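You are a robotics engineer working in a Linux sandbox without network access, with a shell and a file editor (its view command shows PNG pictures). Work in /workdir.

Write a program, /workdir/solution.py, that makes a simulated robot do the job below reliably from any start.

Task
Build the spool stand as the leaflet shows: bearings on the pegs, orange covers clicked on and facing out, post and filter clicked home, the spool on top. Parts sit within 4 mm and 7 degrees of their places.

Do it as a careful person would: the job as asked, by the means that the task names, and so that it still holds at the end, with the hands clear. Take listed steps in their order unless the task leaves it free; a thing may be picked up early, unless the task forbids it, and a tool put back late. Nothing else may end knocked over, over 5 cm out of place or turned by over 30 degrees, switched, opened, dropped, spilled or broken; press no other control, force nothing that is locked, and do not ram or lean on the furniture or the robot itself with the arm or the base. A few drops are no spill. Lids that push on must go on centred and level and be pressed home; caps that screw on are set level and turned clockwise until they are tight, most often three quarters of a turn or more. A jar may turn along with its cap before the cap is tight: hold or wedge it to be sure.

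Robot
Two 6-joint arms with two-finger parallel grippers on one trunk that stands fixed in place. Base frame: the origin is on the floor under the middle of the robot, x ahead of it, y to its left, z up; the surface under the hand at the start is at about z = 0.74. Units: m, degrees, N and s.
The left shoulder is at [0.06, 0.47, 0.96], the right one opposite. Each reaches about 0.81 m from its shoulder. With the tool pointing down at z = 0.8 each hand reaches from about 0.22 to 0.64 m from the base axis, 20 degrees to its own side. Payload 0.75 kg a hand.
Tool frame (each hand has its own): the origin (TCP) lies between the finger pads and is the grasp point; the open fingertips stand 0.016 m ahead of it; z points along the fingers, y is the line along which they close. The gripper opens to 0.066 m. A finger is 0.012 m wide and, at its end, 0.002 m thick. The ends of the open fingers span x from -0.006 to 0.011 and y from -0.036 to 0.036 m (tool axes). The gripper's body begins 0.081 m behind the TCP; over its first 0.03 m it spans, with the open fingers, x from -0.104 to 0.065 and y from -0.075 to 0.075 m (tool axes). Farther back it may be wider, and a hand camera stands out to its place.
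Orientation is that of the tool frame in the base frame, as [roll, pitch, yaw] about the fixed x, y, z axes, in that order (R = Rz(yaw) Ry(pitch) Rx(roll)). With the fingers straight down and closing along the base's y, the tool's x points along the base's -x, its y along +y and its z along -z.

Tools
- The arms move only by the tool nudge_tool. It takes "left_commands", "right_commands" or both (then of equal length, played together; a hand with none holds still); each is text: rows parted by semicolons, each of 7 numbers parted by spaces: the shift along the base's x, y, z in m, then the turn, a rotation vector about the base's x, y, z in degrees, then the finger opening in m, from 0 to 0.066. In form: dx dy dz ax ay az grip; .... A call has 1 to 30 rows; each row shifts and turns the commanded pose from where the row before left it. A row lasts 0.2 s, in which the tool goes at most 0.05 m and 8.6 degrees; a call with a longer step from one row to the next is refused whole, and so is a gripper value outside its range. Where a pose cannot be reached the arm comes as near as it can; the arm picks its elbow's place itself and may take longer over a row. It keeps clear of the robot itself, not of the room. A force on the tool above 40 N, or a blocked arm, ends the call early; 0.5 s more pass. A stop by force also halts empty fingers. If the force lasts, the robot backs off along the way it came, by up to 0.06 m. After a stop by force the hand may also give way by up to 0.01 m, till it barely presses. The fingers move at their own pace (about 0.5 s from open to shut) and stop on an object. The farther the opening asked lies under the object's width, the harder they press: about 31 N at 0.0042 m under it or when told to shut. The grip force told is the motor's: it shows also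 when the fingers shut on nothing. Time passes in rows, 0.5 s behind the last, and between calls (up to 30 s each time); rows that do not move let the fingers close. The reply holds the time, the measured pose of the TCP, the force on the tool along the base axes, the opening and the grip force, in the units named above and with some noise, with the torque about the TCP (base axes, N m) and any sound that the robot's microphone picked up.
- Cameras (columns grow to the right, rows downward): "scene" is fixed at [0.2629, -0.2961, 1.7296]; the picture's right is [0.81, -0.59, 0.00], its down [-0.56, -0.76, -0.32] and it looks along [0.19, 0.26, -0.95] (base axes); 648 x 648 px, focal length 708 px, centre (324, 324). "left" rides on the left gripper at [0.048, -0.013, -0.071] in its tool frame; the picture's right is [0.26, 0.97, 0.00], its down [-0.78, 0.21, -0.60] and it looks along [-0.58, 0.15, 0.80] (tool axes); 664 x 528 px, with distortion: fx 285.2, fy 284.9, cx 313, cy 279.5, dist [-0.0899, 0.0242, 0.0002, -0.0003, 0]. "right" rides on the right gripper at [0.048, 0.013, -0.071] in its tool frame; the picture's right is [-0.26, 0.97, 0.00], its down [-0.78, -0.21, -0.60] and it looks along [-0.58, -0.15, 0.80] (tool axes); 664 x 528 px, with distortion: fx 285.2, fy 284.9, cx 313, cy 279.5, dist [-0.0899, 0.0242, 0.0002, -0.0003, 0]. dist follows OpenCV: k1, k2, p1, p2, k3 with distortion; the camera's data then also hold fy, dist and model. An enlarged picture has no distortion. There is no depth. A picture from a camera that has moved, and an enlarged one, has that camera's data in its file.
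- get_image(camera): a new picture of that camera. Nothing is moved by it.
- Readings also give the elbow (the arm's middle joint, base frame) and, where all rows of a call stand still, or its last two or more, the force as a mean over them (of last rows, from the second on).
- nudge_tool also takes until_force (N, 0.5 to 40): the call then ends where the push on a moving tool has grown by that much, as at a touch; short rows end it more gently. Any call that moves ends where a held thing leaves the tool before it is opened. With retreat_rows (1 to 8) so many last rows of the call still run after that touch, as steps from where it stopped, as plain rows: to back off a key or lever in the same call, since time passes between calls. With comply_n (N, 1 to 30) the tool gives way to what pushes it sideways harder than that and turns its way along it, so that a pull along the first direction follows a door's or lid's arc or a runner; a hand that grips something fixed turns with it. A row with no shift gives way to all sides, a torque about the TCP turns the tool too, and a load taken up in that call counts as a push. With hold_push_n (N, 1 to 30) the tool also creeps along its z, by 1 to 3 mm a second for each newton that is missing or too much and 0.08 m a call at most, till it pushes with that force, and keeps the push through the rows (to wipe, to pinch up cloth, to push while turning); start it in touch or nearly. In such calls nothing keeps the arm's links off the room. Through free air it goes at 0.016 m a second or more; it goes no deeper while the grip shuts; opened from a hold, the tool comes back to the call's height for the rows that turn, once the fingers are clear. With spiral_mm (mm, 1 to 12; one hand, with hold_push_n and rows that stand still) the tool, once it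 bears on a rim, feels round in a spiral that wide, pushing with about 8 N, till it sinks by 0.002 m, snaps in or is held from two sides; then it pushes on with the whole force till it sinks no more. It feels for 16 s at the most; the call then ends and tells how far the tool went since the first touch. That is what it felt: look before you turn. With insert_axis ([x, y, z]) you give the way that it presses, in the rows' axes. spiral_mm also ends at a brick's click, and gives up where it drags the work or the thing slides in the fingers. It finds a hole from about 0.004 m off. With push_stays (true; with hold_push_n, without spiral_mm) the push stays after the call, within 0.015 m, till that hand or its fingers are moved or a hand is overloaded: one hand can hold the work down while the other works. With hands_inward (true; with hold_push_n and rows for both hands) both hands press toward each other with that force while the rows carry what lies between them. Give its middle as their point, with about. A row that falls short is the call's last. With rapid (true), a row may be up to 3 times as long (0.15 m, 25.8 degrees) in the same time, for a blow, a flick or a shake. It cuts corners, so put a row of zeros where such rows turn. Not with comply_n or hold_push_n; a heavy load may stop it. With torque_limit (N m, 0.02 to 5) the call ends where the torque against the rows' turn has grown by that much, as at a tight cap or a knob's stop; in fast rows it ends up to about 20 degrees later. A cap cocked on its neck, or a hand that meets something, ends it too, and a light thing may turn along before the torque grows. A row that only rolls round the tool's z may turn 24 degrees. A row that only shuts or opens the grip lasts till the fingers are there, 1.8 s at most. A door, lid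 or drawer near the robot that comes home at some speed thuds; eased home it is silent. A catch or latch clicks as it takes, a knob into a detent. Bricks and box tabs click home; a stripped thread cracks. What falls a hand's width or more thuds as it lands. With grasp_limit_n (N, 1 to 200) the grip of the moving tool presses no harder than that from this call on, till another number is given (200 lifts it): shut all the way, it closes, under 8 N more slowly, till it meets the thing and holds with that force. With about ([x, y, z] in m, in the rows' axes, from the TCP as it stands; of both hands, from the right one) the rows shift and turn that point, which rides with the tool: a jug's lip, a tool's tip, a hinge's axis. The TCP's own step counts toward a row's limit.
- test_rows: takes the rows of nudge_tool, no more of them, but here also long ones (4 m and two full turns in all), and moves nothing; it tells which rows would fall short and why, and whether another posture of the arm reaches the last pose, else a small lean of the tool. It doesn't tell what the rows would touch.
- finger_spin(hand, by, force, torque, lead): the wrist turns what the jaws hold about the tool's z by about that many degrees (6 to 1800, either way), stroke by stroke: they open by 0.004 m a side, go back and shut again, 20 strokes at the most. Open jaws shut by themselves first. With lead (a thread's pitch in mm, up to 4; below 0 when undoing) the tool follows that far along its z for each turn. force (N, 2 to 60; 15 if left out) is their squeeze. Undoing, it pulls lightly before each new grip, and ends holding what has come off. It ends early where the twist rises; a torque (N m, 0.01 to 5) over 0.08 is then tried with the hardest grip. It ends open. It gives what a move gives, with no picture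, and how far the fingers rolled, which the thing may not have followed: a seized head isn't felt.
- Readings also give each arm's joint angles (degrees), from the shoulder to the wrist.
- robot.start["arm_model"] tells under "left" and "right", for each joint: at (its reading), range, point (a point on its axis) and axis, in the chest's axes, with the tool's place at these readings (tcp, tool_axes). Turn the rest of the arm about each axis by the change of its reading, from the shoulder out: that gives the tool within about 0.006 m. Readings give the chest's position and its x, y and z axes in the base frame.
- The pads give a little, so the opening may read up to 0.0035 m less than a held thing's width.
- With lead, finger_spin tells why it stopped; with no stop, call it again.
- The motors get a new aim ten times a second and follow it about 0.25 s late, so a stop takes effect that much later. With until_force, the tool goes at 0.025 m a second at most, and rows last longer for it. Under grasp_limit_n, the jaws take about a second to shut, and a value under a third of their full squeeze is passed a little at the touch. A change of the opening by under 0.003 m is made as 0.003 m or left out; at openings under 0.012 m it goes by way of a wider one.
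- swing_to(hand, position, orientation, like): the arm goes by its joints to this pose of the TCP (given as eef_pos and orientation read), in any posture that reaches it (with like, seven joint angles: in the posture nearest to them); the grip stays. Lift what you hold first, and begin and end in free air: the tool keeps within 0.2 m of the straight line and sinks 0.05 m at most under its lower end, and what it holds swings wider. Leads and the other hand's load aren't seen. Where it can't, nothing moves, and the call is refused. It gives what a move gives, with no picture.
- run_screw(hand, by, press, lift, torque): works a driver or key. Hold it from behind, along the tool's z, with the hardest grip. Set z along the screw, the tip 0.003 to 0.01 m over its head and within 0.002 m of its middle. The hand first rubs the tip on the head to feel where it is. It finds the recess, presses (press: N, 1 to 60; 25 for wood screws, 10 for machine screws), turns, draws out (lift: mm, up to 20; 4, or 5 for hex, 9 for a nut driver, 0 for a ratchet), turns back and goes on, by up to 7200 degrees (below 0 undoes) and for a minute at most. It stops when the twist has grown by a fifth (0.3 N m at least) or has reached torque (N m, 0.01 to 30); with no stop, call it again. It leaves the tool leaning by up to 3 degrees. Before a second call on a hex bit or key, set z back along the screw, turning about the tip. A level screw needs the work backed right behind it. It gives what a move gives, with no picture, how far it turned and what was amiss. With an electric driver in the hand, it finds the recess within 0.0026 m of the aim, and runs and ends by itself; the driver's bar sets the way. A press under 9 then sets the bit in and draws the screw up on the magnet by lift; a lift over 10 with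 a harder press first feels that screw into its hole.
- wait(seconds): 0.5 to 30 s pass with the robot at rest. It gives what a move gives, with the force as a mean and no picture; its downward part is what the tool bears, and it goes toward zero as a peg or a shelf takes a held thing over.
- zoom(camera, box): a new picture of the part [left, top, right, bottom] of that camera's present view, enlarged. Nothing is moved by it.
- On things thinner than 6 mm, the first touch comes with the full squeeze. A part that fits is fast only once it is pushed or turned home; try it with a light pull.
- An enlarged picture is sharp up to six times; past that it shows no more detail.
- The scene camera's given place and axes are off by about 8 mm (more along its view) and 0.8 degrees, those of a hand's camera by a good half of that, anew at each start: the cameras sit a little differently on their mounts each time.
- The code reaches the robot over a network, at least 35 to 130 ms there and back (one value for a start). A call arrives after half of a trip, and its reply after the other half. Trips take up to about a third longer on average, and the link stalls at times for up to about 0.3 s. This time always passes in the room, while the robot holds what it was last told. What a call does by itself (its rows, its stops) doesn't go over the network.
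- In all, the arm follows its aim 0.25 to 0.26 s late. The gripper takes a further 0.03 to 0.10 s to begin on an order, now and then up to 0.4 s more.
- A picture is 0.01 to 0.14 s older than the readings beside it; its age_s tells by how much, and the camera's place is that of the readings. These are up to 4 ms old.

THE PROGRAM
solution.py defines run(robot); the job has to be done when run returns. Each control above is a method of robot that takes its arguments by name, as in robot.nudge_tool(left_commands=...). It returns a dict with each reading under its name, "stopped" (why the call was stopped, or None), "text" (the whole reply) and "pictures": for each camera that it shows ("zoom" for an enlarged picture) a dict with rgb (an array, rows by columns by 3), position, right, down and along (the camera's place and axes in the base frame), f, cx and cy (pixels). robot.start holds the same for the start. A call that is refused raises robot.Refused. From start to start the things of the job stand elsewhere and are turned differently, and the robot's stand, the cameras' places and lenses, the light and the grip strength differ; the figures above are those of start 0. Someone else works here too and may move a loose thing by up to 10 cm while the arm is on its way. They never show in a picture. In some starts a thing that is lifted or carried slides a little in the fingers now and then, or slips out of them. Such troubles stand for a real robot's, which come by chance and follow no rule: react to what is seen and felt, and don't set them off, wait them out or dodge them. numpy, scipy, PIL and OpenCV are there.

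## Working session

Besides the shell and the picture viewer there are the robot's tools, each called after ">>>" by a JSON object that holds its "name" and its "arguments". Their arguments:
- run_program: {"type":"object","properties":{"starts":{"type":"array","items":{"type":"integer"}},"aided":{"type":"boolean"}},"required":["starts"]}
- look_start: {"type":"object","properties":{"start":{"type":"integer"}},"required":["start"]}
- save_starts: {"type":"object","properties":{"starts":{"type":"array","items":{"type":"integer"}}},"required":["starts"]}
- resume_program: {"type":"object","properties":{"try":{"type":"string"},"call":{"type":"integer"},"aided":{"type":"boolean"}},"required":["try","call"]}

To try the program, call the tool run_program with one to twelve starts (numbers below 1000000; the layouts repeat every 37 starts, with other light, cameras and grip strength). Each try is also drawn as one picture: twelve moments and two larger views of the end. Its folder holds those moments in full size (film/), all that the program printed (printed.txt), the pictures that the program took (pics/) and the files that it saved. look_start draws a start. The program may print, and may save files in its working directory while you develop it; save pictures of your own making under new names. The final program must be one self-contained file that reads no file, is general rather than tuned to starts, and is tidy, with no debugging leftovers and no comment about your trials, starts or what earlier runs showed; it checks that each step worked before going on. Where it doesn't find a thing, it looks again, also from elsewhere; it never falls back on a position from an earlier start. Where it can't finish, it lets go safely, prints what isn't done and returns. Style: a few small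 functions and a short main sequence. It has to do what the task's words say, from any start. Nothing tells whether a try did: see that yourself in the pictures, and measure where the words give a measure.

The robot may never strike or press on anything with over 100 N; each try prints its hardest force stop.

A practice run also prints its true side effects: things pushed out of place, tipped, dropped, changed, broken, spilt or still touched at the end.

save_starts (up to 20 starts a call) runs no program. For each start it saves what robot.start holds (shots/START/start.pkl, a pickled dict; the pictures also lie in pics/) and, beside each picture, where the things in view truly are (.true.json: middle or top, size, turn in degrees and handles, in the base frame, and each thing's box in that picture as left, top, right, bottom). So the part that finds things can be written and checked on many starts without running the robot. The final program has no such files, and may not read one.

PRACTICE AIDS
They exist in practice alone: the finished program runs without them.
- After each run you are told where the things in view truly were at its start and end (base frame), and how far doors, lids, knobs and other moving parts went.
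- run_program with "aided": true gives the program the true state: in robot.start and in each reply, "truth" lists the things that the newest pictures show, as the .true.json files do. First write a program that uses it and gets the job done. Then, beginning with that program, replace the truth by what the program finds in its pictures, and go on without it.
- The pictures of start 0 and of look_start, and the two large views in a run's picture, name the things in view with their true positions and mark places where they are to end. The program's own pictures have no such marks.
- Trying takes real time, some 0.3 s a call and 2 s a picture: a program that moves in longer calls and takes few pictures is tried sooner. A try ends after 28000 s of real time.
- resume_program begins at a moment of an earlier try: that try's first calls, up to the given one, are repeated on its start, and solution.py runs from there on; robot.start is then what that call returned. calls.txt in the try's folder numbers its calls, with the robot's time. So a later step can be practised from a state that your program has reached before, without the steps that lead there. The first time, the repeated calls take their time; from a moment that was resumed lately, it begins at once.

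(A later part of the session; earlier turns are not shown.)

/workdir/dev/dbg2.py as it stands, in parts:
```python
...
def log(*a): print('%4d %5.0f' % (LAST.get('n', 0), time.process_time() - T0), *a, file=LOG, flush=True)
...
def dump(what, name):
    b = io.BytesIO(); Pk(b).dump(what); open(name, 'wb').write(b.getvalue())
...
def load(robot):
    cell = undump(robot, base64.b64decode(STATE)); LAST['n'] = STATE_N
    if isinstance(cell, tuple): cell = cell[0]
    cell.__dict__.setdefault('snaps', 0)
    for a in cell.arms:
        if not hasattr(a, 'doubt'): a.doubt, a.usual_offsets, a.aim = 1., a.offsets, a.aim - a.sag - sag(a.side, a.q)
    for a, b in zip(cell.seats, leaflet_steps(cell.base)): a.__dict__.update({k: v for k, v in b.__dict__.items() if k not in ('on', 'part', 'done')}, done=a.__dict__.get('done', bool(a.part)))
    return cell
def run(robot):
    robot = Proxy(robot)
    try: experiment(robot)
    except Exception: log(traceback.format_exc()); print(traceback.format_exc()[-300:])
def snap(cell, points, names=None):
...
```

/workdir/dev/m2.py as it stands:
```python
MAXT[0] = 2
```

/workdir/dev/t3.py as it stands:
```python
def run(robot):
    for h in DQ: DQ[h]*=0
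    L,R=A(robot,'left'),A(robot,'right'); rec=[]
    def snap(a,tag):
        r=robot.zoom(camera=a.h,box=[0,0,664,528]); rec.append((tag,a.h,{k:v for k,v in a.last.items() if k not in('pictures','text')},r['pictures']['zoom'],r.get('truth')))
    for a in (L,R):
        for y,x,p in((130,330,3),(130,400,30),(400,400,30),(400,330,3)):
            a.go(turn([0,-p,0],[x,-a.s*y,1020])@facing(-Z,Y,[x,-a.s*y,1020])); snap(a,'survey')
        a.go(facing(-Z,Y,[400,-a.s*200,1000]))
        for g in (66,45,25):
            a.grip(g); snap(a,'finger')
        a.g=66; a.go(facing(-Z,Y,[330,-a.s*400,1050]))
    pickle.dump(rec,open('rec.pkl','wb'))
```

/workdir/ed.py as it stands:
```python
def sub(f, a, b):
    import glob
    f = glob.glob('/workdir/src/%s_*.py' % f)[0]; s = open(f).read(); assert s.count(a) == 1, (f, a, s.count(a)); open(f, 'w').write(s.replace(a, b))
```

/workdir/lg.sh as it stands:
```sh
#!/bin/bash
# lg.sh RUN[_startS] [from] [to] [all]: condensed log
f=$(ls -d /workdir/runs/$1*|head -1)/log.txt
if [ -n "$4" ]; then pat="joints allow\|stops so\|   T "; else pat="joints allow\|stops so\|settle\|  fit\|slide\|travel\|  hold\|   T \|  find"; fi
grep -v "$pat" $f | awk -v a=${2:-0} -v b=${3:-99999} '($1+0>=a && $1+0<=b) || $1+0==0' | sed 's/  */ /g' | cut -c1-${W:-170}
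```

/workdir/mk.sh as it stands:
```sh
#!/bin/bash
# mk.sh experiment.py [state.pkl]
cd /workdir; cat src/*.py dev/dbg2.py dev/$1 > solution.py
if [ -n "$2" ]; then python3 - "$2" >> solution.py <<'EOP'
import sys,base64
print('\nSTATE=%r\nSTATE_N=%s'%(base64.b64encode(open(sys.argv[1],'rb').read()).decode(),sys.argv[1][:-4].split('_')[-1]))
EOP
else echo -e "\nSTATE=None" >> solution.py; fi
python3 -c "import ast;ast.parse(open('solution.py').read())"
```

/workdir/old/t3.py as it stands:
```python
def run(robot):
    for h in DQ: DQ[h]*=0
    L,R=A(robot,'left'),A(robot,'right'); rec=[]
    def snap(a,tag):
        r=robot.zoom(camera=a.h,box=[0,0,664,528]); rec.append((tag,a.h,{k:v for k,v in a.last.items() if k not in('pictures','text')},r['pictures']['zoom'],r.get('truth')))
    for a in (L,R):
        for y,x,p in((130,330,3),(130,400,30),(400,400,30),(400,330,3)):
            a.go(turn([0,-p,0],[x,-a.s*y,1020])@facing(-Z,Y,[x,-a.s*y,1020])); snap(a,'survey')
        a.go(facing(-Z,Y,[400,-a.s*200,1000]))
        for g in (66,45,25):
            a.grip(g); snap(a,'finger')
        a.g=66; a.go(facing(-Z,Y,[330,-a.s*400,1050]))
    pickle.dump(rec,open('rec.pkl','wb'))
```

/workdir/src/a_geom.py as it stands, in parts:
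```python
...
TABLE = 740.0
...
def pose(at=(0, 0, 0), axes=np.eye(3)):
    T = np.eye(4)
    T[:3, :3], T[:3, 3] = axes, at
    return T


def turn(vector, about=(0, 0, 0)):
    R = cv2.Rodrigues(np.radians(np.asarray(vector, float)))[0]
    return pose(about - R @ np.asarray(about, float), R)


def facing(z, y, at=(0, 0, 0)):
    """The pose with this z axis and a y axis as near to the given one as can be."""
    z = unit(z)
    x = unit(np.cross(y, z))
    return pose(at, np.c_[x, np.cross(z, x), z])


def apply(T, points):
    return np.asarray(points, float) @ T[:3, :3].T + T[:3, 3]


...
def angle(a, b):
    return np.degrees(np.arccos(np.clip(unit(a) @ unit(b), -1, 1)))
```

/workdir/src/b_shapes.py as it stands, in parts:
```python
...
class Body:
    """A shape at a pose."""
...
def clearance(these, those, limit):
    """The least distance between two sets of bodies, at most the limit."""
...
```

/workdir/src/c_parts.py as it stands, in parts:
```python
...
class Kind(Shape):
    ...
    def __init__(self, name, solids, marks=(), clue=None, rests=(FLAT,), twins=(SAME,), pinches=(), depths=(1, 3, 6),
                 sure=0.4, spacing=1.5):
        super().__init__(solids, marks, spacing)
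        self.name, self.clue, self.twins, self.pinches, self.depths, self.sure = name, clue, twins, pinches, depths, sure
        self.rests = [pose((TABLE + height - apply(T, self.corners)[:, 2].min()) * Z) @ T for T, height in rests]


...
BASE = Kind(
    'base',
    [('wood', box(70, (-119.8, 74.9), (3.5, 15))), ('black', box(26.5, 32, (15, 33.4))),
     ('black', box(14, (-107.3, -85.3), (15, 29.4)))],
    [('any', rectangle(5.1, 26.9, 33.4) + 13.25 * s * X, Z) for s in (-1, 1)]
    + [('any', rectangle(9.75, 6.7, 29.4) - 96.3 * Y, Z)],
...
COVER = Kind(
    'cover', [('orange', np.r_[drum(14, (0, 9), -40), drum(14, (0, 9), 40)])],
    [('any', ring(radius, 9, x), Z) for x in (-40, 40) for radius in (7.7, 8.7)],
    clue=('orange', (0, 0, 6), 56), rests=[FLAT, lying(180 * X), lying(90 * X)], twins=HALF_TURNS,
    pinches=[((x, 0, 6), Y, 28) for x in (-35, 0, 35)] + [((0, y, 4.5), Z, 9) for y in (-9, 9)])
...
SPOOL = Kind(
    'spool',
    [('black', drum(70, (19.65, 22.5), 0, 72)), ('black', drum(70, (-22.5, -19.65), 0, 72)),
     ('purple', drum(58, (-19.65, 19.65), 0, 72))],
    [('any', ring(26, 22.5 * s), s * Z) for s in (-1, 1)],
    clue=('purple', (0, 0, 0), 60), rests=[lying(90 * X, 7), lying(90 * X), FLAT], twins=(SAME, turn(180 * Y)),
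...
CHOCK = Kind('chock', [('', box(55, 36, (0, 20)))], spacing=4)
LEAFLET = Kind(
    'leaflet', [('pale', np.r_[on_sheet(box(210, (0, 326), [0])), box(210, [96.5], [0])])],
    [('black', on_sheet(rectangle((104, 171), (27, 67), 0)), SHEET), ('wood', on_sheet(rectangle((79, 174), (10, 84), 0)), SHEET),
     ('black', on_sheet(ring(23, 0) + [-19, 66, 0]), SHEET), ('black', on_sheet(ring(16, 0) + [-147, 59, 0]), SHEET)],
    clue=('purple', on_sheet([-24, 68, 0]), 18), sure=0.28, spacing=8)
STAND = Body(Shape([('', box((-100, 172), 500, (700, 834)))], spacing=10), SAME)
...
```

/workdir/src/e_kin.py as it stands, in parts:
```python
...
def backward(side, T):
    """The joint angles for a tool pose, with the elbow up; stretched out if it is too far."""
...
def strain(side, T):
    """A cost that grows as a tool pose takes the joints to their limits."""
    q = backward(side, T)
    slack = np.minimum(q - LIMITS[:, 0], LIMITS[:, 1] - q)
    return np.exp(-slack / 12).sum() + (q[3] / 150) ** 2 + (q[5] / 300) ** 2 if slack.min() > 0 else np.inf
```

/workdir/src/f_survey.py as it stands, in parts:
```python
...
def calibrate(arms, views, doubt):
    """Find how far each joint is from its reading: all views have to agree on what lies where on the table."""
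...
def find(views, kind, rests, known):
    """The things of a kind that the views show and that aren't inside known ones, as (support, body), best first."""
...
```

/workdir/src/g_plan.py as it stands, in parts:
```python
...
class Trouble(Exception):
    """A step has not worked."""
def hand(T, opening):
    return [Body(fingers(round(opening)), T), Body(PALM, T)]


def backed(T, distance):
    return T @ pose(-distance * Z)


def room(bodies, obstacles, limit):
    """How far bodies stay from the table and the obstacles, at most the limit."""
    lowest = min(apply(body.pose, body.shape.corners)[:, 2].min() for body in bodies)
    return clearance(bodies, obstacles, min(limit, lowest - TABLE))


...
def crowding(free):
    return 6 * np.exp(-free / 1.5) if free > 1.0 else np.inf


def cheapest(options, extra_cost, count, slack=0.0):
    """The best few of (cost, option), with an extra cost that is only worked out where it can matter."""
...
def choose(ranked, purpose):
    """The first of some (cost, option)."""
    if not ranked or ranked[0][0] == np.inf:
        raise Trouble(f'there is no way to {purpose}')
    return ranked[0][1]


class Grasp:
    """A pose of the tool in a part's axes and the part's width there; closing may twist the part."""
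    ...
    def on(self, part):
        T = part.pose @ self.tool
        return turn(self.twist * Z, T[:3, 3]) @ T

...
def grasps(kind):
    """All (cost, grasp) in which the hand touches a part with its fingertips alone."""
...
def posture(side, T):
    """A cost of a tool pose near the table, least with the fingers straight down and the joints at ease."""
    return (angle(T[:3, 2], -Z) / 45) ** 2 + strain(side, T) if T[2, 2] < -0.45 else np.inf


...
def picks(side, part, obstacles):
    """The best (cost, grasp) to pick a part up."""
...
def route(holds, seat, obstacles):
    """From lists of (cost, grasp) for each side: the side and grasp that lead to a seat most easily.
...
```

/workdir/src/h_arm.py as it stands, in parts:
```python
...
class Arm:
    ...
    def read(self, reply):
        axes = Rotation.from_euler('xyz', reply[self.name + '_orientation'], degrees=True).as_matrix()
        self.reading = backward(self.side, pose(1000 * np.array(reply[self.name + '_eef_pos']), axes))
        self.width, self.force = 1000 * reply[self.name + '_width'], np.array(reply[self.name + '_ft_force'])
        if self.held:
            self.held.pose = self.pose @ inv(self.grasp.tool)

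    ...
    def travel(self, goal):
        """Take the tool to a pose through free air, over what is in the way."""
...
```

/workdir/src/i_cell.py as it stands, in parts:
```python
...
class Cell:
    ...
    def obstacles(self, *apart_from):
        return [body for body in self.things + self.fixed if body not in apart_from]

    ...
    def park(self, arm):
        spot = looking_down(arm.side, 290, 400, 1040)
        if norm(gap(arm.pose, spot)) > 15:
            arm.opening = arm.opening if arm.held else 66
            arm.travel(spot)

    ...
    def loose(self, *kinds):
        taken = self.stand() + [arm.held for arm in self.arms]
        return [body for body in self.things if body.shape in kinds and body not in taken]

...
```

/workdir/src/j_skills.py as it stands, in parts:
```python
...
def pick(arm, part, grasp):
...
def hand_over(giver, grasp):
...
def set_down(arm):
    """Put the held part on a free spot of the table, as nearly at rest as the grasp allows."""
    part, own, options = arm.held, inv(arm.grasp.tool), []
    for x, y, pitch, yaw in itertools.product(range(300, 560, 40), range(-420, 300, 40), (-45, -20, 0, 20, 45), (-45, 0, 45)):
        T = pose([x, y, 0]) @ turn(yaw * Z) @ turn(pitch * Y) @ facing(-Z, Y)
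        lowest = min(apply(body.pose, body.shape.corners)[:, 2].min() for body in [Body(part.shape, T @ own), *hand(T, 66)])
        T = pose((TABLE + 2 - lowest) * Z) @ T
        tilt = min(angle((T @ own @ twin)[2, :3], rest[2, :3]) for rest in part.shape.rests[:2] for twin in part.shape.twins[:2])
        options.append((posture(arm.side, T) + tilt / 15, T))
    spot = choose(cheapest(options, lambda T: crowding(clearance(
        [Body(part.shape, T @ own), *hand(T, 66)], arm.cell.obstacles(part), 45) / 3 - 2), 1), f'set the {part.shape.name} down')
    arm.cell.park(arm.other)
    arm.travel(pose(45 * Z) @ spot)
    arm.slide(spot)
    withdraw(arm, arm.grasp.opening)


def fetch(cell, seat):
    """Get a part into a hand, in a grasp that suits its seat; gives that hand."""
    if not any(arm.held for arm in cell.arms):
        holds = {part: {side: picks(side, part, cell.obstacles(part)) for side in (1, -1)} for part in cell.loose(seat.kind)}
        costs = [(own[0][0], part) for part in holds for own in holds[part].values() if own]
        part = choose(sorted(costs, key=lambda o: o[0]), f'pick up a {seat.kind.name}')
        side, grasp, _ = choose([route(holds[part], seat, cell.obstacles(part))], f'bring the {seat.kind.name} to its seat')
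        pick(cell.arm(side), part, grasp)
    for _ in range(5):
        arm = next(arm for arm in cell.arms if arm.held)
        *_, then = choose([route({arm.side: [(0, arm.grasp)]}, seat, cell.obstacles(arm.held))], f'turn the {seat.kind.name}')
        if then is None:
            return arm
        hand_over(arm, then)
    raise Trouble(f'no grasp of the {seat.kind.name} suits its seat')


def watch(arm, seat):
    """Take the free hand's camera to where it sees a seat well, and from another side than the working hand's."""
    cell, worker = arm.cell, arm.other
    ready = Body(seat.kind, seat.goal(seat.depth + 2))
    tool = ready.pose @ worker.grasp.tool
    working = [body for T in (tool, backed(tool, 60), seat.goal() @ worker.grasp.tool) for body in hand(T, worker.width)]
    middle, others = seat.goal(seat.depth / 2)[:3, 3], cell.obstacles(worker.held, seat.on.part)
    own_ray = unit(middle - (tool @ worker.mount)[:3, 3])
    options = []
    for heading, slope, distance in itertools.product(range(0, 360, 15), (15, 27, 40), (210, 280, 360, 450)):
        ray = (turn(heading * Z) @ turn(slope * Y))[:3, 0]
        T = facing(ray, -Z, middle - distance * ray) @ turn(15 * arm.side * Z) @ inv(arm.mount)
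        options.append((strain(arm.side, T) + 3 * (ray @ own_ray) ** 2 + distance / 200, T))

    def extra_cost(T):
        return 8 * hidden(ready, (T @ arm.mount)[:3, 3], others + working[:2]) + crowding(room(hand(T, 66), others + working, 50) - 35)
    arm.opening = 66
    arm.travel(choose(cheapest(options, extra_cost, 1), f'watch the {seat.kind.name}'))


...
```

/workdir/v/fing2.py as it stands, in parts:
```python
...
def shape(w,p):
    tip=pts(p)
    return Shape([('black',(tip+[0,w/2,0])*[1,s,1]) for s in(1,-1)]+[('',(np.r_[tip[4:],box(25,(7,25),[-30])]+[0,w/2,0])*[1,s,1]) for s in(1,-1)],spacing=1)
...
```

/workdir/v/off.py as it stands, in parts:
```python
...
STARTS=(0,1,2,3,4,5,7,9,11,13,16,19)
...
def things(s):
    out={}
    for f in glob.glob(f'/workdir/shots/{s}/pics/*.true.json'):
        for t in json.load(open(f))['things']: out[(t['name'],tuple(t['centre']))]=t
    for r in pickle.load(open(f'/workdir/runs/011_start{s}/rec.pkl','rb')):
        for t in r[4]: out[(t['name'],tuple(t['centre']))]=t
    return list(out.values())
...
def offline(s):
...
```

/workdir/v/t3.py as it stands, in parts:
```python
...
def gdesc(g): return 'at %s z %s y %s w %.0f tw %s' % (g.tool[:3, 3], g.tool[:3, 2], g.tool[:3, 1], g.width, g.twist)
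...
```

View /workdir/v/a.png

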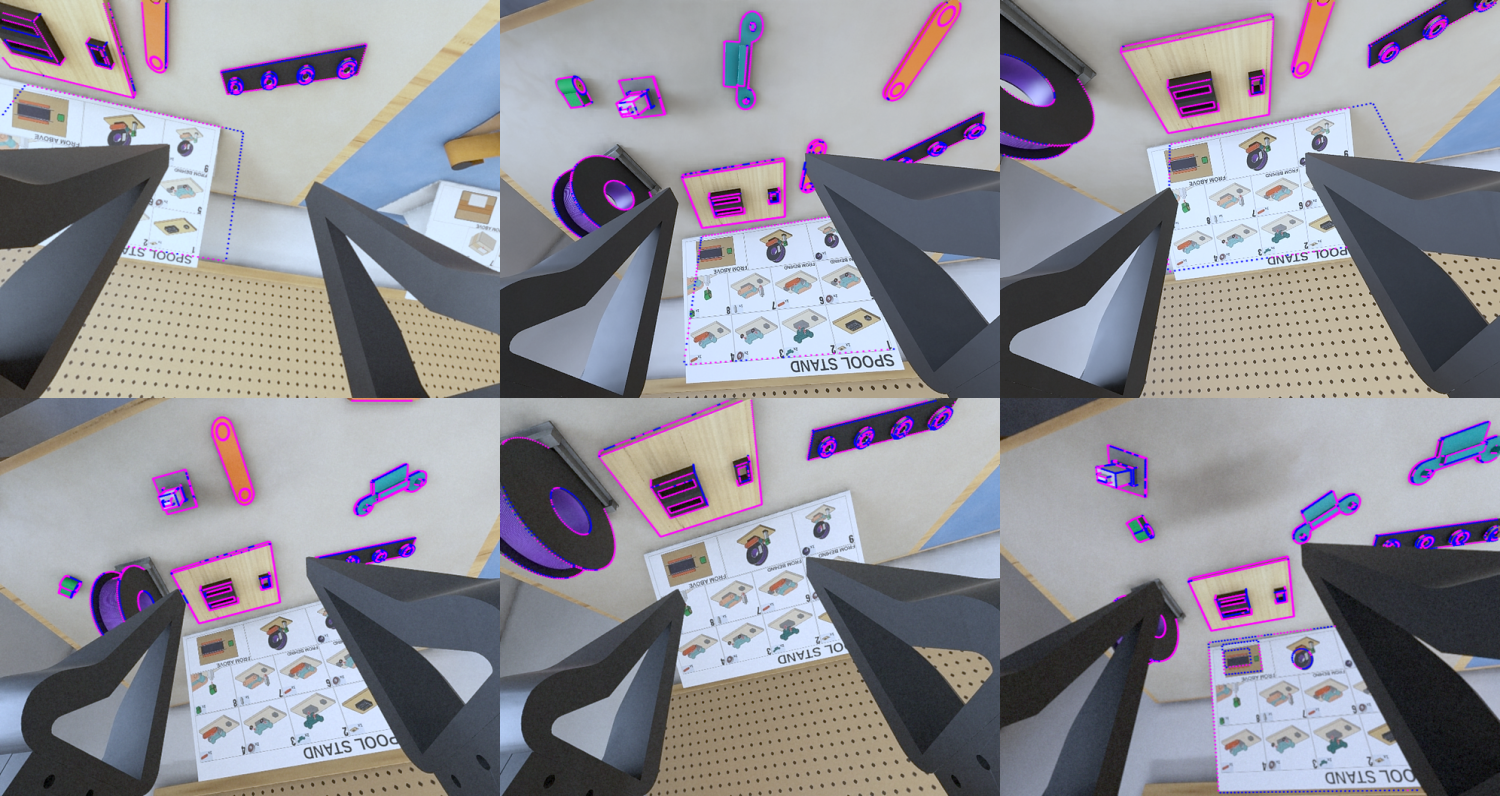

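```bash
cd /workdir && export OMP_NUM_THREADS=1 OPENBLAS_NUM_THREADS=1; python3 - <<'EOF'
from ed import sub
sub('c', """                 sure=0.4, spacing=1.5):
        super().__init__(solids, marks, spacing)
        self.name, self.clue, self.twins, self.pinches, self.depths, self.sure = name, clue, twins, pinches, depths, sure
""", """                 sure=0.4, yaws=range(0, 360, 10), spacing=1.5):
        super().__init__(solids, marks, spacing)
        self.name, self.clue, self.sure, self.yaws = name, clue, sure, yaws
        self.twins, self.pinches, self.depths = twins, pinches, depths
""")
sub('c', "18), sure=0.28, spacing=8)", "18), yaws=range(-130, -46, 4), spacing=8)")
sub('c', "sure: the share of its outline that has to show from afar.", "sure: the share of its outline that has to show from afar. yaws: the headings at which it is looked for.")
sub('d', "for yaw in range(0, 360, 10)]", "for yaw in kind.yaws]")
sub('d', "max(8, 0.5 * kind.radius), others)", "np.clip(0.5 * kind.radius, 8, kind.clue[2]), others)")
EOF
cat > v/t6.py <<'EOF'
exec(open('/workdir/v/off.py').read())
import multiprocessing as mp
K={k.name:k for k in list(globals().values()) if isinstance(k,Kind)}
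def one(s):
    cell,V=offline(s); calibrate(cell.arms,V,1); old=pickle.load(open(f'v/things{s}.pkl','rb')); B=[Body(K[n],p) for n,p in old if n!='leaflet']
    f=find(V,LEAFLET,LEAFLET.rests,[b for b in B if b.shape in (BASE,SPOOL,CHOCK)]+[STAND])
    print(s,[('%.2f'%c,b.pose[:3,3].round(),round(np.degrees(np.arctan2(b.pose[1,0],b.pose[0,0])))) for c,b in f[:3]],[(t['centre'],t['yaw']) for t in things(s) if t['name']=='leaflet'],flush=True)
    pickle.dump([(b.shape.name,b.pose) for b in B+[b for _,b in f[:1]]],open(f'v/things{s}.pkl','wb'))
with mp.Pool(2) as p: p.map(one,STARTS,1)
EOF
python3 v/t6.py; cat > v/t4.py <<'EOF'
import sys; sys.argv=['','3:7']
exec(open('/workdir/v/t3.py').read())
O=[(posture(1,g.on(part)),g) for c,p in grasps(COVER) if abs((part.pose@p.tool)[2,1])<.3 for tw in (-45,-30,-15,15,30,45) for g in [Grasp(p.tool,p.width,tw)]]
for c,g in sorted(O,key=lambda o:o[0])[:14]:
    T=g.on(part); print('%.1f'%c,gdesc(g),backward(1,T),'%.1f'%strain(1,backed(T,50)),'%.1f'%room(hand(T,66),[],6),'%.1f'%clearance(hand(T,66),[part],6),[(getattr(b.shape,'name','f'),round(r,1)) for b in ob for r in [clearance(hand(T,66),[b],6)] if r<6])
EOF
python3 v/t4.py | tail -14
```

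```text
0 [('0.53', array([767., -93., 740.]), -90), ('0.31', array([771., -76., 740.]), -85)] [([0.763, -0.087, 0.873], -89.0)]
1 [('0.53', array([ 744., -123.,  739.]), -92), ('0.17', array([699.,  61., 740.]), -67)] [([0.731, -0.12, 0.873], -91.0)]
2 [('0.57', array([ 842., -128.,  740.]), -78)] []
3 [('0.59', array([ 834., -231.,  741.]), -87)] []
4 [('0.54', array([ 779., -173.,  740.]), -91), ('0.22', array([798., -49., 739.]), -91)] [([0.773, -0.185, 0.873], -93.0)]
5 [('0.59', array([ 765., -111.,  740.]), -106)] [([0.758, -0.115, 0.873], -107.0)]
7 [('0.48', array([ 770., -271.,  740.]), -73), ('0.43', array([ 782., -283.,  740.]), -76)] [([0.76, -0.262, 0.873], -72.0)]
9 [('0.58', array([ 738., -238.,  740.]), -93), ('0.18', array([ 760., -115.,  739.]), -95)] [([0.734, -0.224, 0.873], -92.0)]
11 [('0.49', array([ 774., -113.,  739.]), -108)] [([0.759, -0.11, 0.873], -108.0)]
13 [('0.58', array([ 789., -187.,  740.]), -87), ('0.34', array([ 805., -207.,  739.]), -97), ('0.28', array([785., -57., 740.]), -88)] [([0.776, -0.178, 0.873], -87.0)]
16 [('0.54', array([ 771., -310.,  740.]), -83), ('0.20', array([ 759., -172.,  740.]), -84)] [([0.772, -0.302, 0.873], -82.0)]
19 [('0.46', array([ 712., -115.,  739.]), -90)] [([0.698, -0.12, 0.873], -91.0)]
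2.3 at [-43.1   0.   19.2] z [ 0.7 -0.  -0.7] y [0. 1. 0.] w 28 tw -45 [ 28.   62.3  57.   39.6  22.3 -51.8] 0.9 1.4 0.6 []
2.3 at [-41.6   0.   17.7] z [ 0.7 -0.  -0.7] y [0. 1. 0.] w 28 tw -45 [ 28.1  62.6  56.6  39.3  22.3 -51.5] 0.9 -0.0 0.6 []
2.3 at [-39.5   0.   15.6] z [ 0.7 -0.  -0.7] y [0. 1. 0.] w 28 tw -45 [ 28.3  63.1  56.   39.   22.3 -51. ] 0.9 -2.2 0.6 []
2.5 at [-48.2   0.   14.1] z [ 0.7 -0.  -0.7] y [-0. -1.  0.] w 28 tw -45 [ 27.5  62.4  57.7  41.6  21.9 125.8] 1.0 -7.5 -1.3 [('base', np.float64(-3.0)), ('rack', np.float64(-6.8))]
2.5 at [-46.7   0.   12.6] z [ 0.7 -0.  -0.7] y [-0. -1.  0.] w 28 tw -45 [ 27.6  62.8  57.3  41.4  21.9 126.1] 1.1 -8.9 -2.1 [('base', np.float64(-3.3)), ('rack', np.float64(-7.8))]
2.5 at [-44.6   0.   10.5] z [ 0.7 -0.  -0.7] y [-0. -1.  0.] w 28 tw -45 [ 27.8  63.2  56.8  41.   21.8 126.6] 1.1 -11.0 -3.0 [('base', np.float64(-3.7)), ('rack', np.float64(-9.3))]
3.6 at [-49.8   0.   10.4] z [ 0.9 -0.  -0.5] y [-0. -1.  0.] w 28 tw -45 [ 26.1  62.7  67.6 113.3  20.6  54. ] 1.4 -47.8 -1.7 [('base', np.float64(-2.8)), ('rack', np.float64(-9.8))]
3.6 at [-48.1   0.    9.4] z [ 0.9 -0.  -0.5] y [-0. -1.  0.] w 28 tw -45 [ 26.3  63.   67.2 113.3  20.4  54.1] 1.4 -48.8 -1.7 [('base', np.float64(-1.2)), ('rack', np.float64(-11.0))]
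3.7 at [-45.5   0.    7.9] z [ 0.9 -0.  -0.5] y [-0. -1.  0.] w 28 tw -45 [ 26.5  63.4  66.7 113.4  20.2  54.2] 1.4 -50.3 -2.9 [('base', np.float64(1.1)), ('rack', np.float64(-12.8))]
3.7 at [-46.2   0.   16.6] z [ 0.9 -0.  -0.5] y [0. 1. 0.] w 28 tw -45 [  26.5   62.1   67.5  112.    20.  -124.4] 1.6 -11.8 -0.4 [('rack', np.float64(3.3))]
3.8 at [-44.5   0.   15.6] z [ 0.9 -0.  -0.5] y [0. 1. 0.] w 28 tw -45 [  26.6   62.4   67.2  112.1   19.9 -124.3] 1.7 -12.8 -0.4 [('rack', np.float64(3.9))]
3.8 at [-41.9   0.   14.1] z [ 0.9 -0.  -0.5] y [0. 1. 0.] w 28 tw -45 [  26.9   62.8   66.6  112.1   19.6 -124.2] 1.7 -14.3 -1.0 [('rack', np.float64(4.2))]
3.9 at [-14.8   0.   10.4] z [ 0.9  0.  -0.5] y [ 0. -1.  0.] w 28 tw -45 [ 29.5  65.4  61.5 108.9  16.8  60.9] 1.6 -47.8 -1.7 [('rack', np.float64(-16.0))]
4.0 at [-13.1   0.    9.4] z [ 0.9  0.  -0.5] y [ 0. -1.  0.] w 28 tw -45 [ 29.7  65.7  61.1 108.8  16.7  61.2] 1.6 -48.8 -1.7 [('rack', np.float64(-15.2))]
```

```bash
cd /workdir && python3 - <<'EOF'
from ed import sub
s=open('src/j_skills.py').read()
a=s.index("    for x, y, pitch, yaw in itertools.product(range(300, 560, 40)"); b=s.index("    arm.cell.park(arm.other)\n    arm.travel(pose(45 * Z) @ spot)")
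s=s[:a]+'''    for pitch, yaw in itertools.product(range(-60, 61, 15), range(-90, 91, 45)):
        T = turn(yaw * Z) @ turn(pitch * Y) @ facing(-Z, Y)
        foot, lowest = bottom([Body(part.shape, T @ own)]), bottom([Body(part.shape, T @ own), *hand(T, 66)])
        tilt = min(angle((T @ own @ twin)[2, :3], rest[2, :3]) + 5 * k
                   for k, rest in enumerate(part.shape.rests) for twin in part.shape.twins)
        for x, y in itertools.product(range(300, 520, 30), range(-420, 300, 30)):
            spot = pose([x, y, TABLE + 2 - lowest]) @ T
            options.append((posture(arm.side, spot) + (tilt + foot - lowest) / 10 + np.hypot(x - 380, y) / 200, spot))
    spot = choose(cheapest(options, lambda T: crowding(clearance(
        [Body(part.shape, T @ own), *hand(T, 66)], arm.cell.obstacles(part), 80) / 10), 1), f'set the {part.shape.name} down')
'''+s[b:]
a=s.index("def fetch"); b=s.index("def watch")
s=s[:a]+'''def fetch(cell, seat):
    """Get a part into a hand, in a grasp that suits its seat; gives that hand."""
    if not any(arm.held for arm in cell.arms):
        holds = {part: {side: picks(side, part, cell.obstacles(part)) for side in (1, -1)} for part in cell.loose(seat.kind)}
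        easiest = [(own[0][0], (part, side, own[0][1])) for part in holds for side, own in holds[part].items() if own]
        part, *plain = choose(sorted(easiest, key=lambda o: o[0]), f'pick up a {seat.kind.name}')
        side, grasp, *_ = route(holds[part], seat, cell.obstacles(part))[1] or plain
        pick(cell.arm(side), part, grasp)
    for _ in range(5):
        arm = next(arm for arm in cell.arms if arm.held)
        way = route({arm.side: [(0, arm.grasp)]}, seat, cell.obstacles(arm.held))[1]
        if way is None:
            break
        if way[2] is None:
            return arm
        hand_over(arm, way[2])
    set_down(next(arm for arm in cell.arms if arm.held))
    raise Trouble(f'the {seat.kind.name} has to be taken in another way')


'''+s[b:]
open('src/j_skills.py','w').write(s)
sub('g', '''def room(bodies, obstacles, limit):
    """How far bodies stay from the table and the obstacles, at most the limit."""
    lowest = min(apply(body.pose, body.shape.corners)[:, 2].min() for body in bodies)
    return clearance(bodies, obstacles, min(limit, lowest - TABLE))
''', '''def bottom(bodies):
    return min(apply(body.pose, body.shape.corners)[:, 2].min() for body in bodies)


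def room(bodies, obstacles, limit):
    """How far bodies stay from the table and the obstacles, at most the limit."""
    return clearance(bodies, obstacles, min(limit, bottom(bodies) - TABLE))
''')
s=open('dev/dbg2.py').read()
s=s.replace("    except Exception: log(traceback.format_exc()); print(traceback.format_exc()[-300:])","    except Exception as e: log('dev stop' if 'dev stop' in str(e) else traceback.format_exc()); print(repr(e))")
open('dev/dbg2.py','w').write(s)
EOF
./mk.sh m2.py runs/027_start11/state_done8_929.pkl
```

```text
(no output)
```

>>> {"name": "resume_program", "arguments": {"try": "027_start11", "call": 929, "aided": true}}

```text
start 11: the program ran to its end; ended at 1816 s after 190 calls; force stops 0; side effects: none; picture: runs/028_start11/film.png
truly, at the start (base frame, m): stand base middle [0.383, -0.115, 0.756], turned 89.0 degrees; roller frame middle [0.536, 0.338, 0.75], turned 112.0 degrees; ball bearing middle [0.49, 0.225, 0.755], turned -90.0 degrees; ball bearing middle [0.49, 0.173, 0.755], turned -90.0 degrees; roller frame middle [0.552, 0.086, 0.75], turned 94.0 degrees; ball bearing middle [0.49, 0.121, 0.755], turned -90.0 degrees; ball bearing middle [0.49, 0.069, 0.755], turned -90.0 degrees; small spool middle [0.47, -0.326, 0.817], turned -1.0 degrees; frame cover middle [0.392, 0.089, 0.744], turned 51.0 degrees; frame cover middle [0.302, 0.197, 0.744], turned 150.0 degrees; guide post middle [0.301, -0.276, 0.78], turned -96.0 degrees; dust filter middle [0.399, -0.254, 0.751], turned -16.0 degrees; post holder middle [0.301, -0.276, 0.749], turned -96.0 degrees; bearing rack middle [0.49, 0.147, 0.748], turned -90.0 degrees; spool chock middle [0.47, -0.326, 0.75], turned -91.0 degrees
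truly, at the end (base frame, m): stand base middle [0.386, -0.138, 0.756], turned 80.0 degrees; roller frame middle [0.36, -0.154, 0.779], turned -10.0 degrees; ball bearing middle [0.328, -0.105, 0.789], turned 170.0 degrees; ball bearing middle [0.32, -0.149, 0.789], turned -16.0 degrees; roller frame middle [0.367, -0.113, 0.779], turned 170.0 degrees; ball bearing middle [0.399, -0.162, 0.789], turned -7.0 degrees; ball bearing middle [0.407, -0.12, 0.789], turned -24.0 degrees; small spool middle [0.364, -0.133, 0.859], turned 149.0 degrees; frame cover middle [0.369, -0.103, 0.788], turned 170.0 degrees; frame cover middle [0.358, -0.164, 0.788], turned -10.0 degrees; guide post middle [0.458, -0.15, 0.79], turned -100.0 degrees; dust filter middle [0.458, -0.15, 0.831], turned 80.0 degrees; post holder middle [0.301, -0.276, 0.749], turned -95.0 degrees; red tape gun middle [0.414, 0.549, 0.769], turned 10.0 degrees; spool chock middle [0.47, -0.326, 0.75], turned -91.0 degrees; bearing rack middle [0.489, 0.147, 0.748], turned -90.0 degrees
Trying again: the filter has to be taken in another way.
The spool stand is built.
```

```bash
cd /workdir; ./lg.sh 028 | cut -c1-190 | head -120
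```

```text
 929 4 route filter inf
 939 5 grip right 0 22.9 F [ 0.9 0.3 -0.1]
 942 6 route filter inf
 947 8 grip right 37 36.9 F [ -8.4 -18.3 4.9]
 948 8 SET DOWN right
 948 8 TROUBLE the filter has to be taken in another way < fetch < g
 949 8 grip left 66 66.0 F [ 7.7 -3.1 2.4]
 950 8 grip left 66 66.0 F [ 7.4 -2.4 2.9]
 952 8 grip right 37 36.9 F [ 9. 20.7 -6.3]
 953 8 grip right 37 36.9 F [ 9. 22.3 -6.7]
 975 19 offsets [-0.6 -0. -0.6 1. -0.3 1.5] [-2.2 -0.1 -0.2 4.4 0.4 1.9]
 975 20 SURVEY base[ 390. -137. 759.] spoo[ 473. -327. 819.] choc[ 476. -328. 750.] leaf[ 774. -110. 875.] rack[497. 148. 747.] filt[292. 152. 753.] hold[ 305. -276. 750.
 975 21 route filter 4.7 -1 at [-8.7 0. 17.5] z [1. 0. 0.3] y [ 0. -1. 0.] w 25 tw 0 => at [ 0. 3.6 31. ] z [-0. -0. -1.] y [-1. 0. 0.] w 22 tw 0
 987 21 grip left 0 22.9 F [-0.5 0.3 0.2]
 990 22 route filter 4.0 -1 at [-8.3 0.5 16.9] z [1. 0. 0.2] y [ 0. -1. -0.] w 25 tw 0 => at [ 0. 3.6 31. ] z [-0. -0. -1.] y [-1. 0. 0.] w 22 tw 0
1005 23 grip right 0 21.0 F [3.3 3.1 0.3]
1006 23 grip left 37 36.9 F [ 9.9 -8. -6. ]
1009 23 route filter 0.6 1 at [-0.4 3.3 32.3] z [ 0. -0. -1.] y [-1. 0. -0.] w 22 tw 0 => None
1017 26 MISS [ 0.5 2.2 19.6 -1.3 0.1 -0.4] tilt 1 0
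1023 27 MISS [-0.4 0.3 12. 0.3 0.4 0.2] tilt 1 0
1027 28 MISS [ 0.2 -0.4 10.2 0.2 0.3 0.2] tilt 0 0
1031 29 MISS [-0.5 -0.4 8. 0.3 0.5 0.2] tilt 1 0
1035 30 MISS [ 0.1 -0.4 6.8 0.3 0.4 -0.1] tilt 1 0
1039 31 MISS [-0.1 -0.3 5. 0.5 0.5 -0.1] tilt 1 0
1042 32 MISS [-0.5 0.1 3.8 -0.1 -0.2 0. ] tilt 0 0
1045 33 MISS [-0.5 0.1 3.7 -0.3 -0.1 -0.1] tilt 0 0
1048 34 MISS [ 0.1 -0.5 2.7 -0.4 -0.3 0. ] tilt 0 0
1051 34 MISS [ 0.2 -0.6 2.5 -0.4 -0.5 0. ] tilt 1 0
1054 35 MISS [ 0.2 -0.6 2.4 -0.5 -0.3 -0. ] tilt 1 0
1055 35 > heard: snap
1057 36 MISS [-0.1 -0.4 1.5 -0.6 -0.1 0.1] tilt 1 0
1059 36 grip right 30.4 31.0 F [ 6.7 6.1 -0.5]
1062 37 MISS [-0.4 -0. 1.5 -1.1 0.4 -0.6] tilt 1 0
1062 37 DONE 9 filter
1062 37 route spool 0.9 1 at [ 3.6 62. 0. ] z [-0. -1. 0.] y [ 0. 0. -1.] w 45 tw 0 => None
1074 38 grip right 0 44.8 F [-0.9 -1.1 4.3]
1077 38 route spool 0.4 1 at [ 3.8 61.4 -0.2] z [-0. -1. 0.] y [ 0. -0. -1.] w 45 tw 0 => None
1085 40 MISS [-0.5 0.8 7.7 -0.1 0.5 0.3] tilt 91 0
1089 41 MISS [-0. 0.2 5.5 -0.5 0.6 -0.3] tilt 91 0
1093 42 MISS [ 0.9 -0.4 4.5 -0.3 0.4 -0. ] tilt 90 0
1097 43 MISS [ 1.6 -1. 3.7 -1.1 0.2 0. ] tilt 90 0
1101 45 MISS [ 0.2 0.6 3.8 -0. 0.1 0.1] tilt 90 0
1105 47 MISS [ 1. 0.1 1.1 -0.1 -0. 0.1] tilt 90 0
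1109 49 MISS [ 0.7 0.3 -0.3 0. 0.1 0.1] tilt 90 0
1113 49 grip right 53 52.8 F [ 1.2 2.6 -3.1]
1116 50 MISS [ 0.6 0. -0.9 0.4 -0.5 0.3] tilt 90 0
1116 50 DONE 10 spool
```

View /workdir/runs/028_start11/film.png

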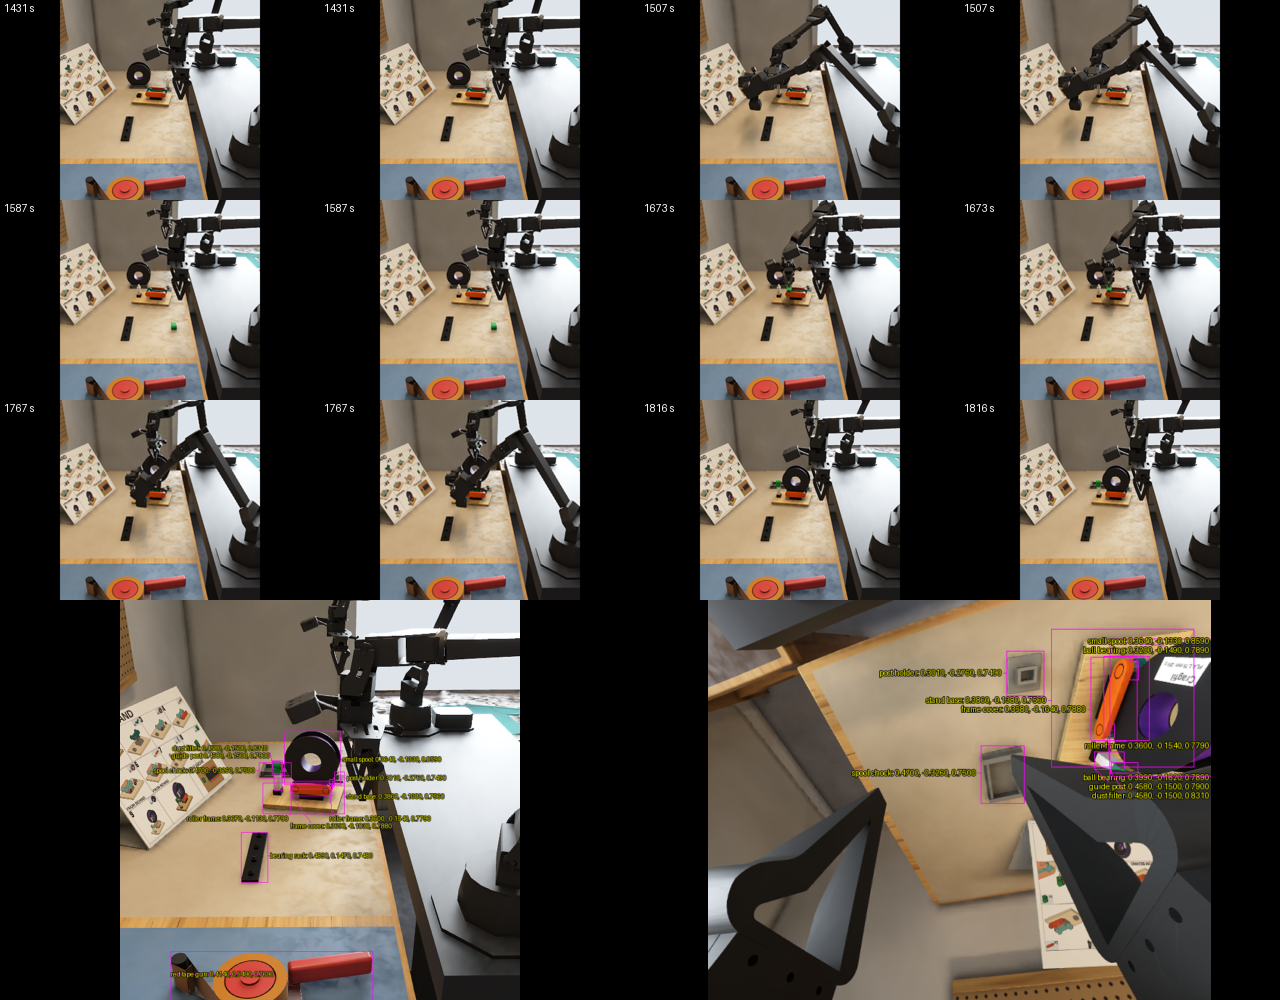

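```bash
cd /workdir && ls -ld --time-style=full-iso runs/010* runs/011_* runs/012* | awk '{print $7,$9}'; ls -l --time-style=full-iso runs/011_start0/ runs/011_start19 | awk '{print $7,$9}'; du -sh runs/028_start11 runs; df -h /workdir | tail -1
```

```text
01:21:44.052901285 runs/010_start11
01:21:38.868901518 runs/010_start3
01:25:25.700891331 runs/011_start0
01:25:55.548889990 runs/011_start1
01:26:01.624889717 runs/011_start11
01:25:36.904890828 runs/011_start13
01:25:26.184891309 runs/011_start16
01:25:24.820891370 runs/011_start19
01:25:45.388890447 runs/011_start2
01:25:46.994367987 runs/011_start3
01:25:40.388890671 runs/011_start4
01:25:19.996891587 runs/011_start5
01:26:02.388889683 runs/011_start7
01:25:56.008889970 runs/011_start9
03:23:28.212573263 runs/012_start11
 
 
00:00:00.000000000 calls.txt
01:25:25.692891331 film
00:00:00.000000000 film.png
01:25:19.232891621 log.txt
01:25:16.579868250 pics
01:24:29.397540423 printed.txt
01:25:19.244891621 rec.pkl
01:24:29.134526032 solution.py
 
 
 
00:00:00.000000000 calls.txt
01:25:24.812891371 film
00:00:00.000000000 film.png
01:25:18.120891671 log.txt
01:25:15.433778529 pics
01:24:27.440811208 printed.txt
01:25:18.136891670 rec.pkl
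01:24:27.143078319 solution.py
38M	runs/028_start11
1012M	runs
/dev/vda        252G  2.6G   79G   4% /
```

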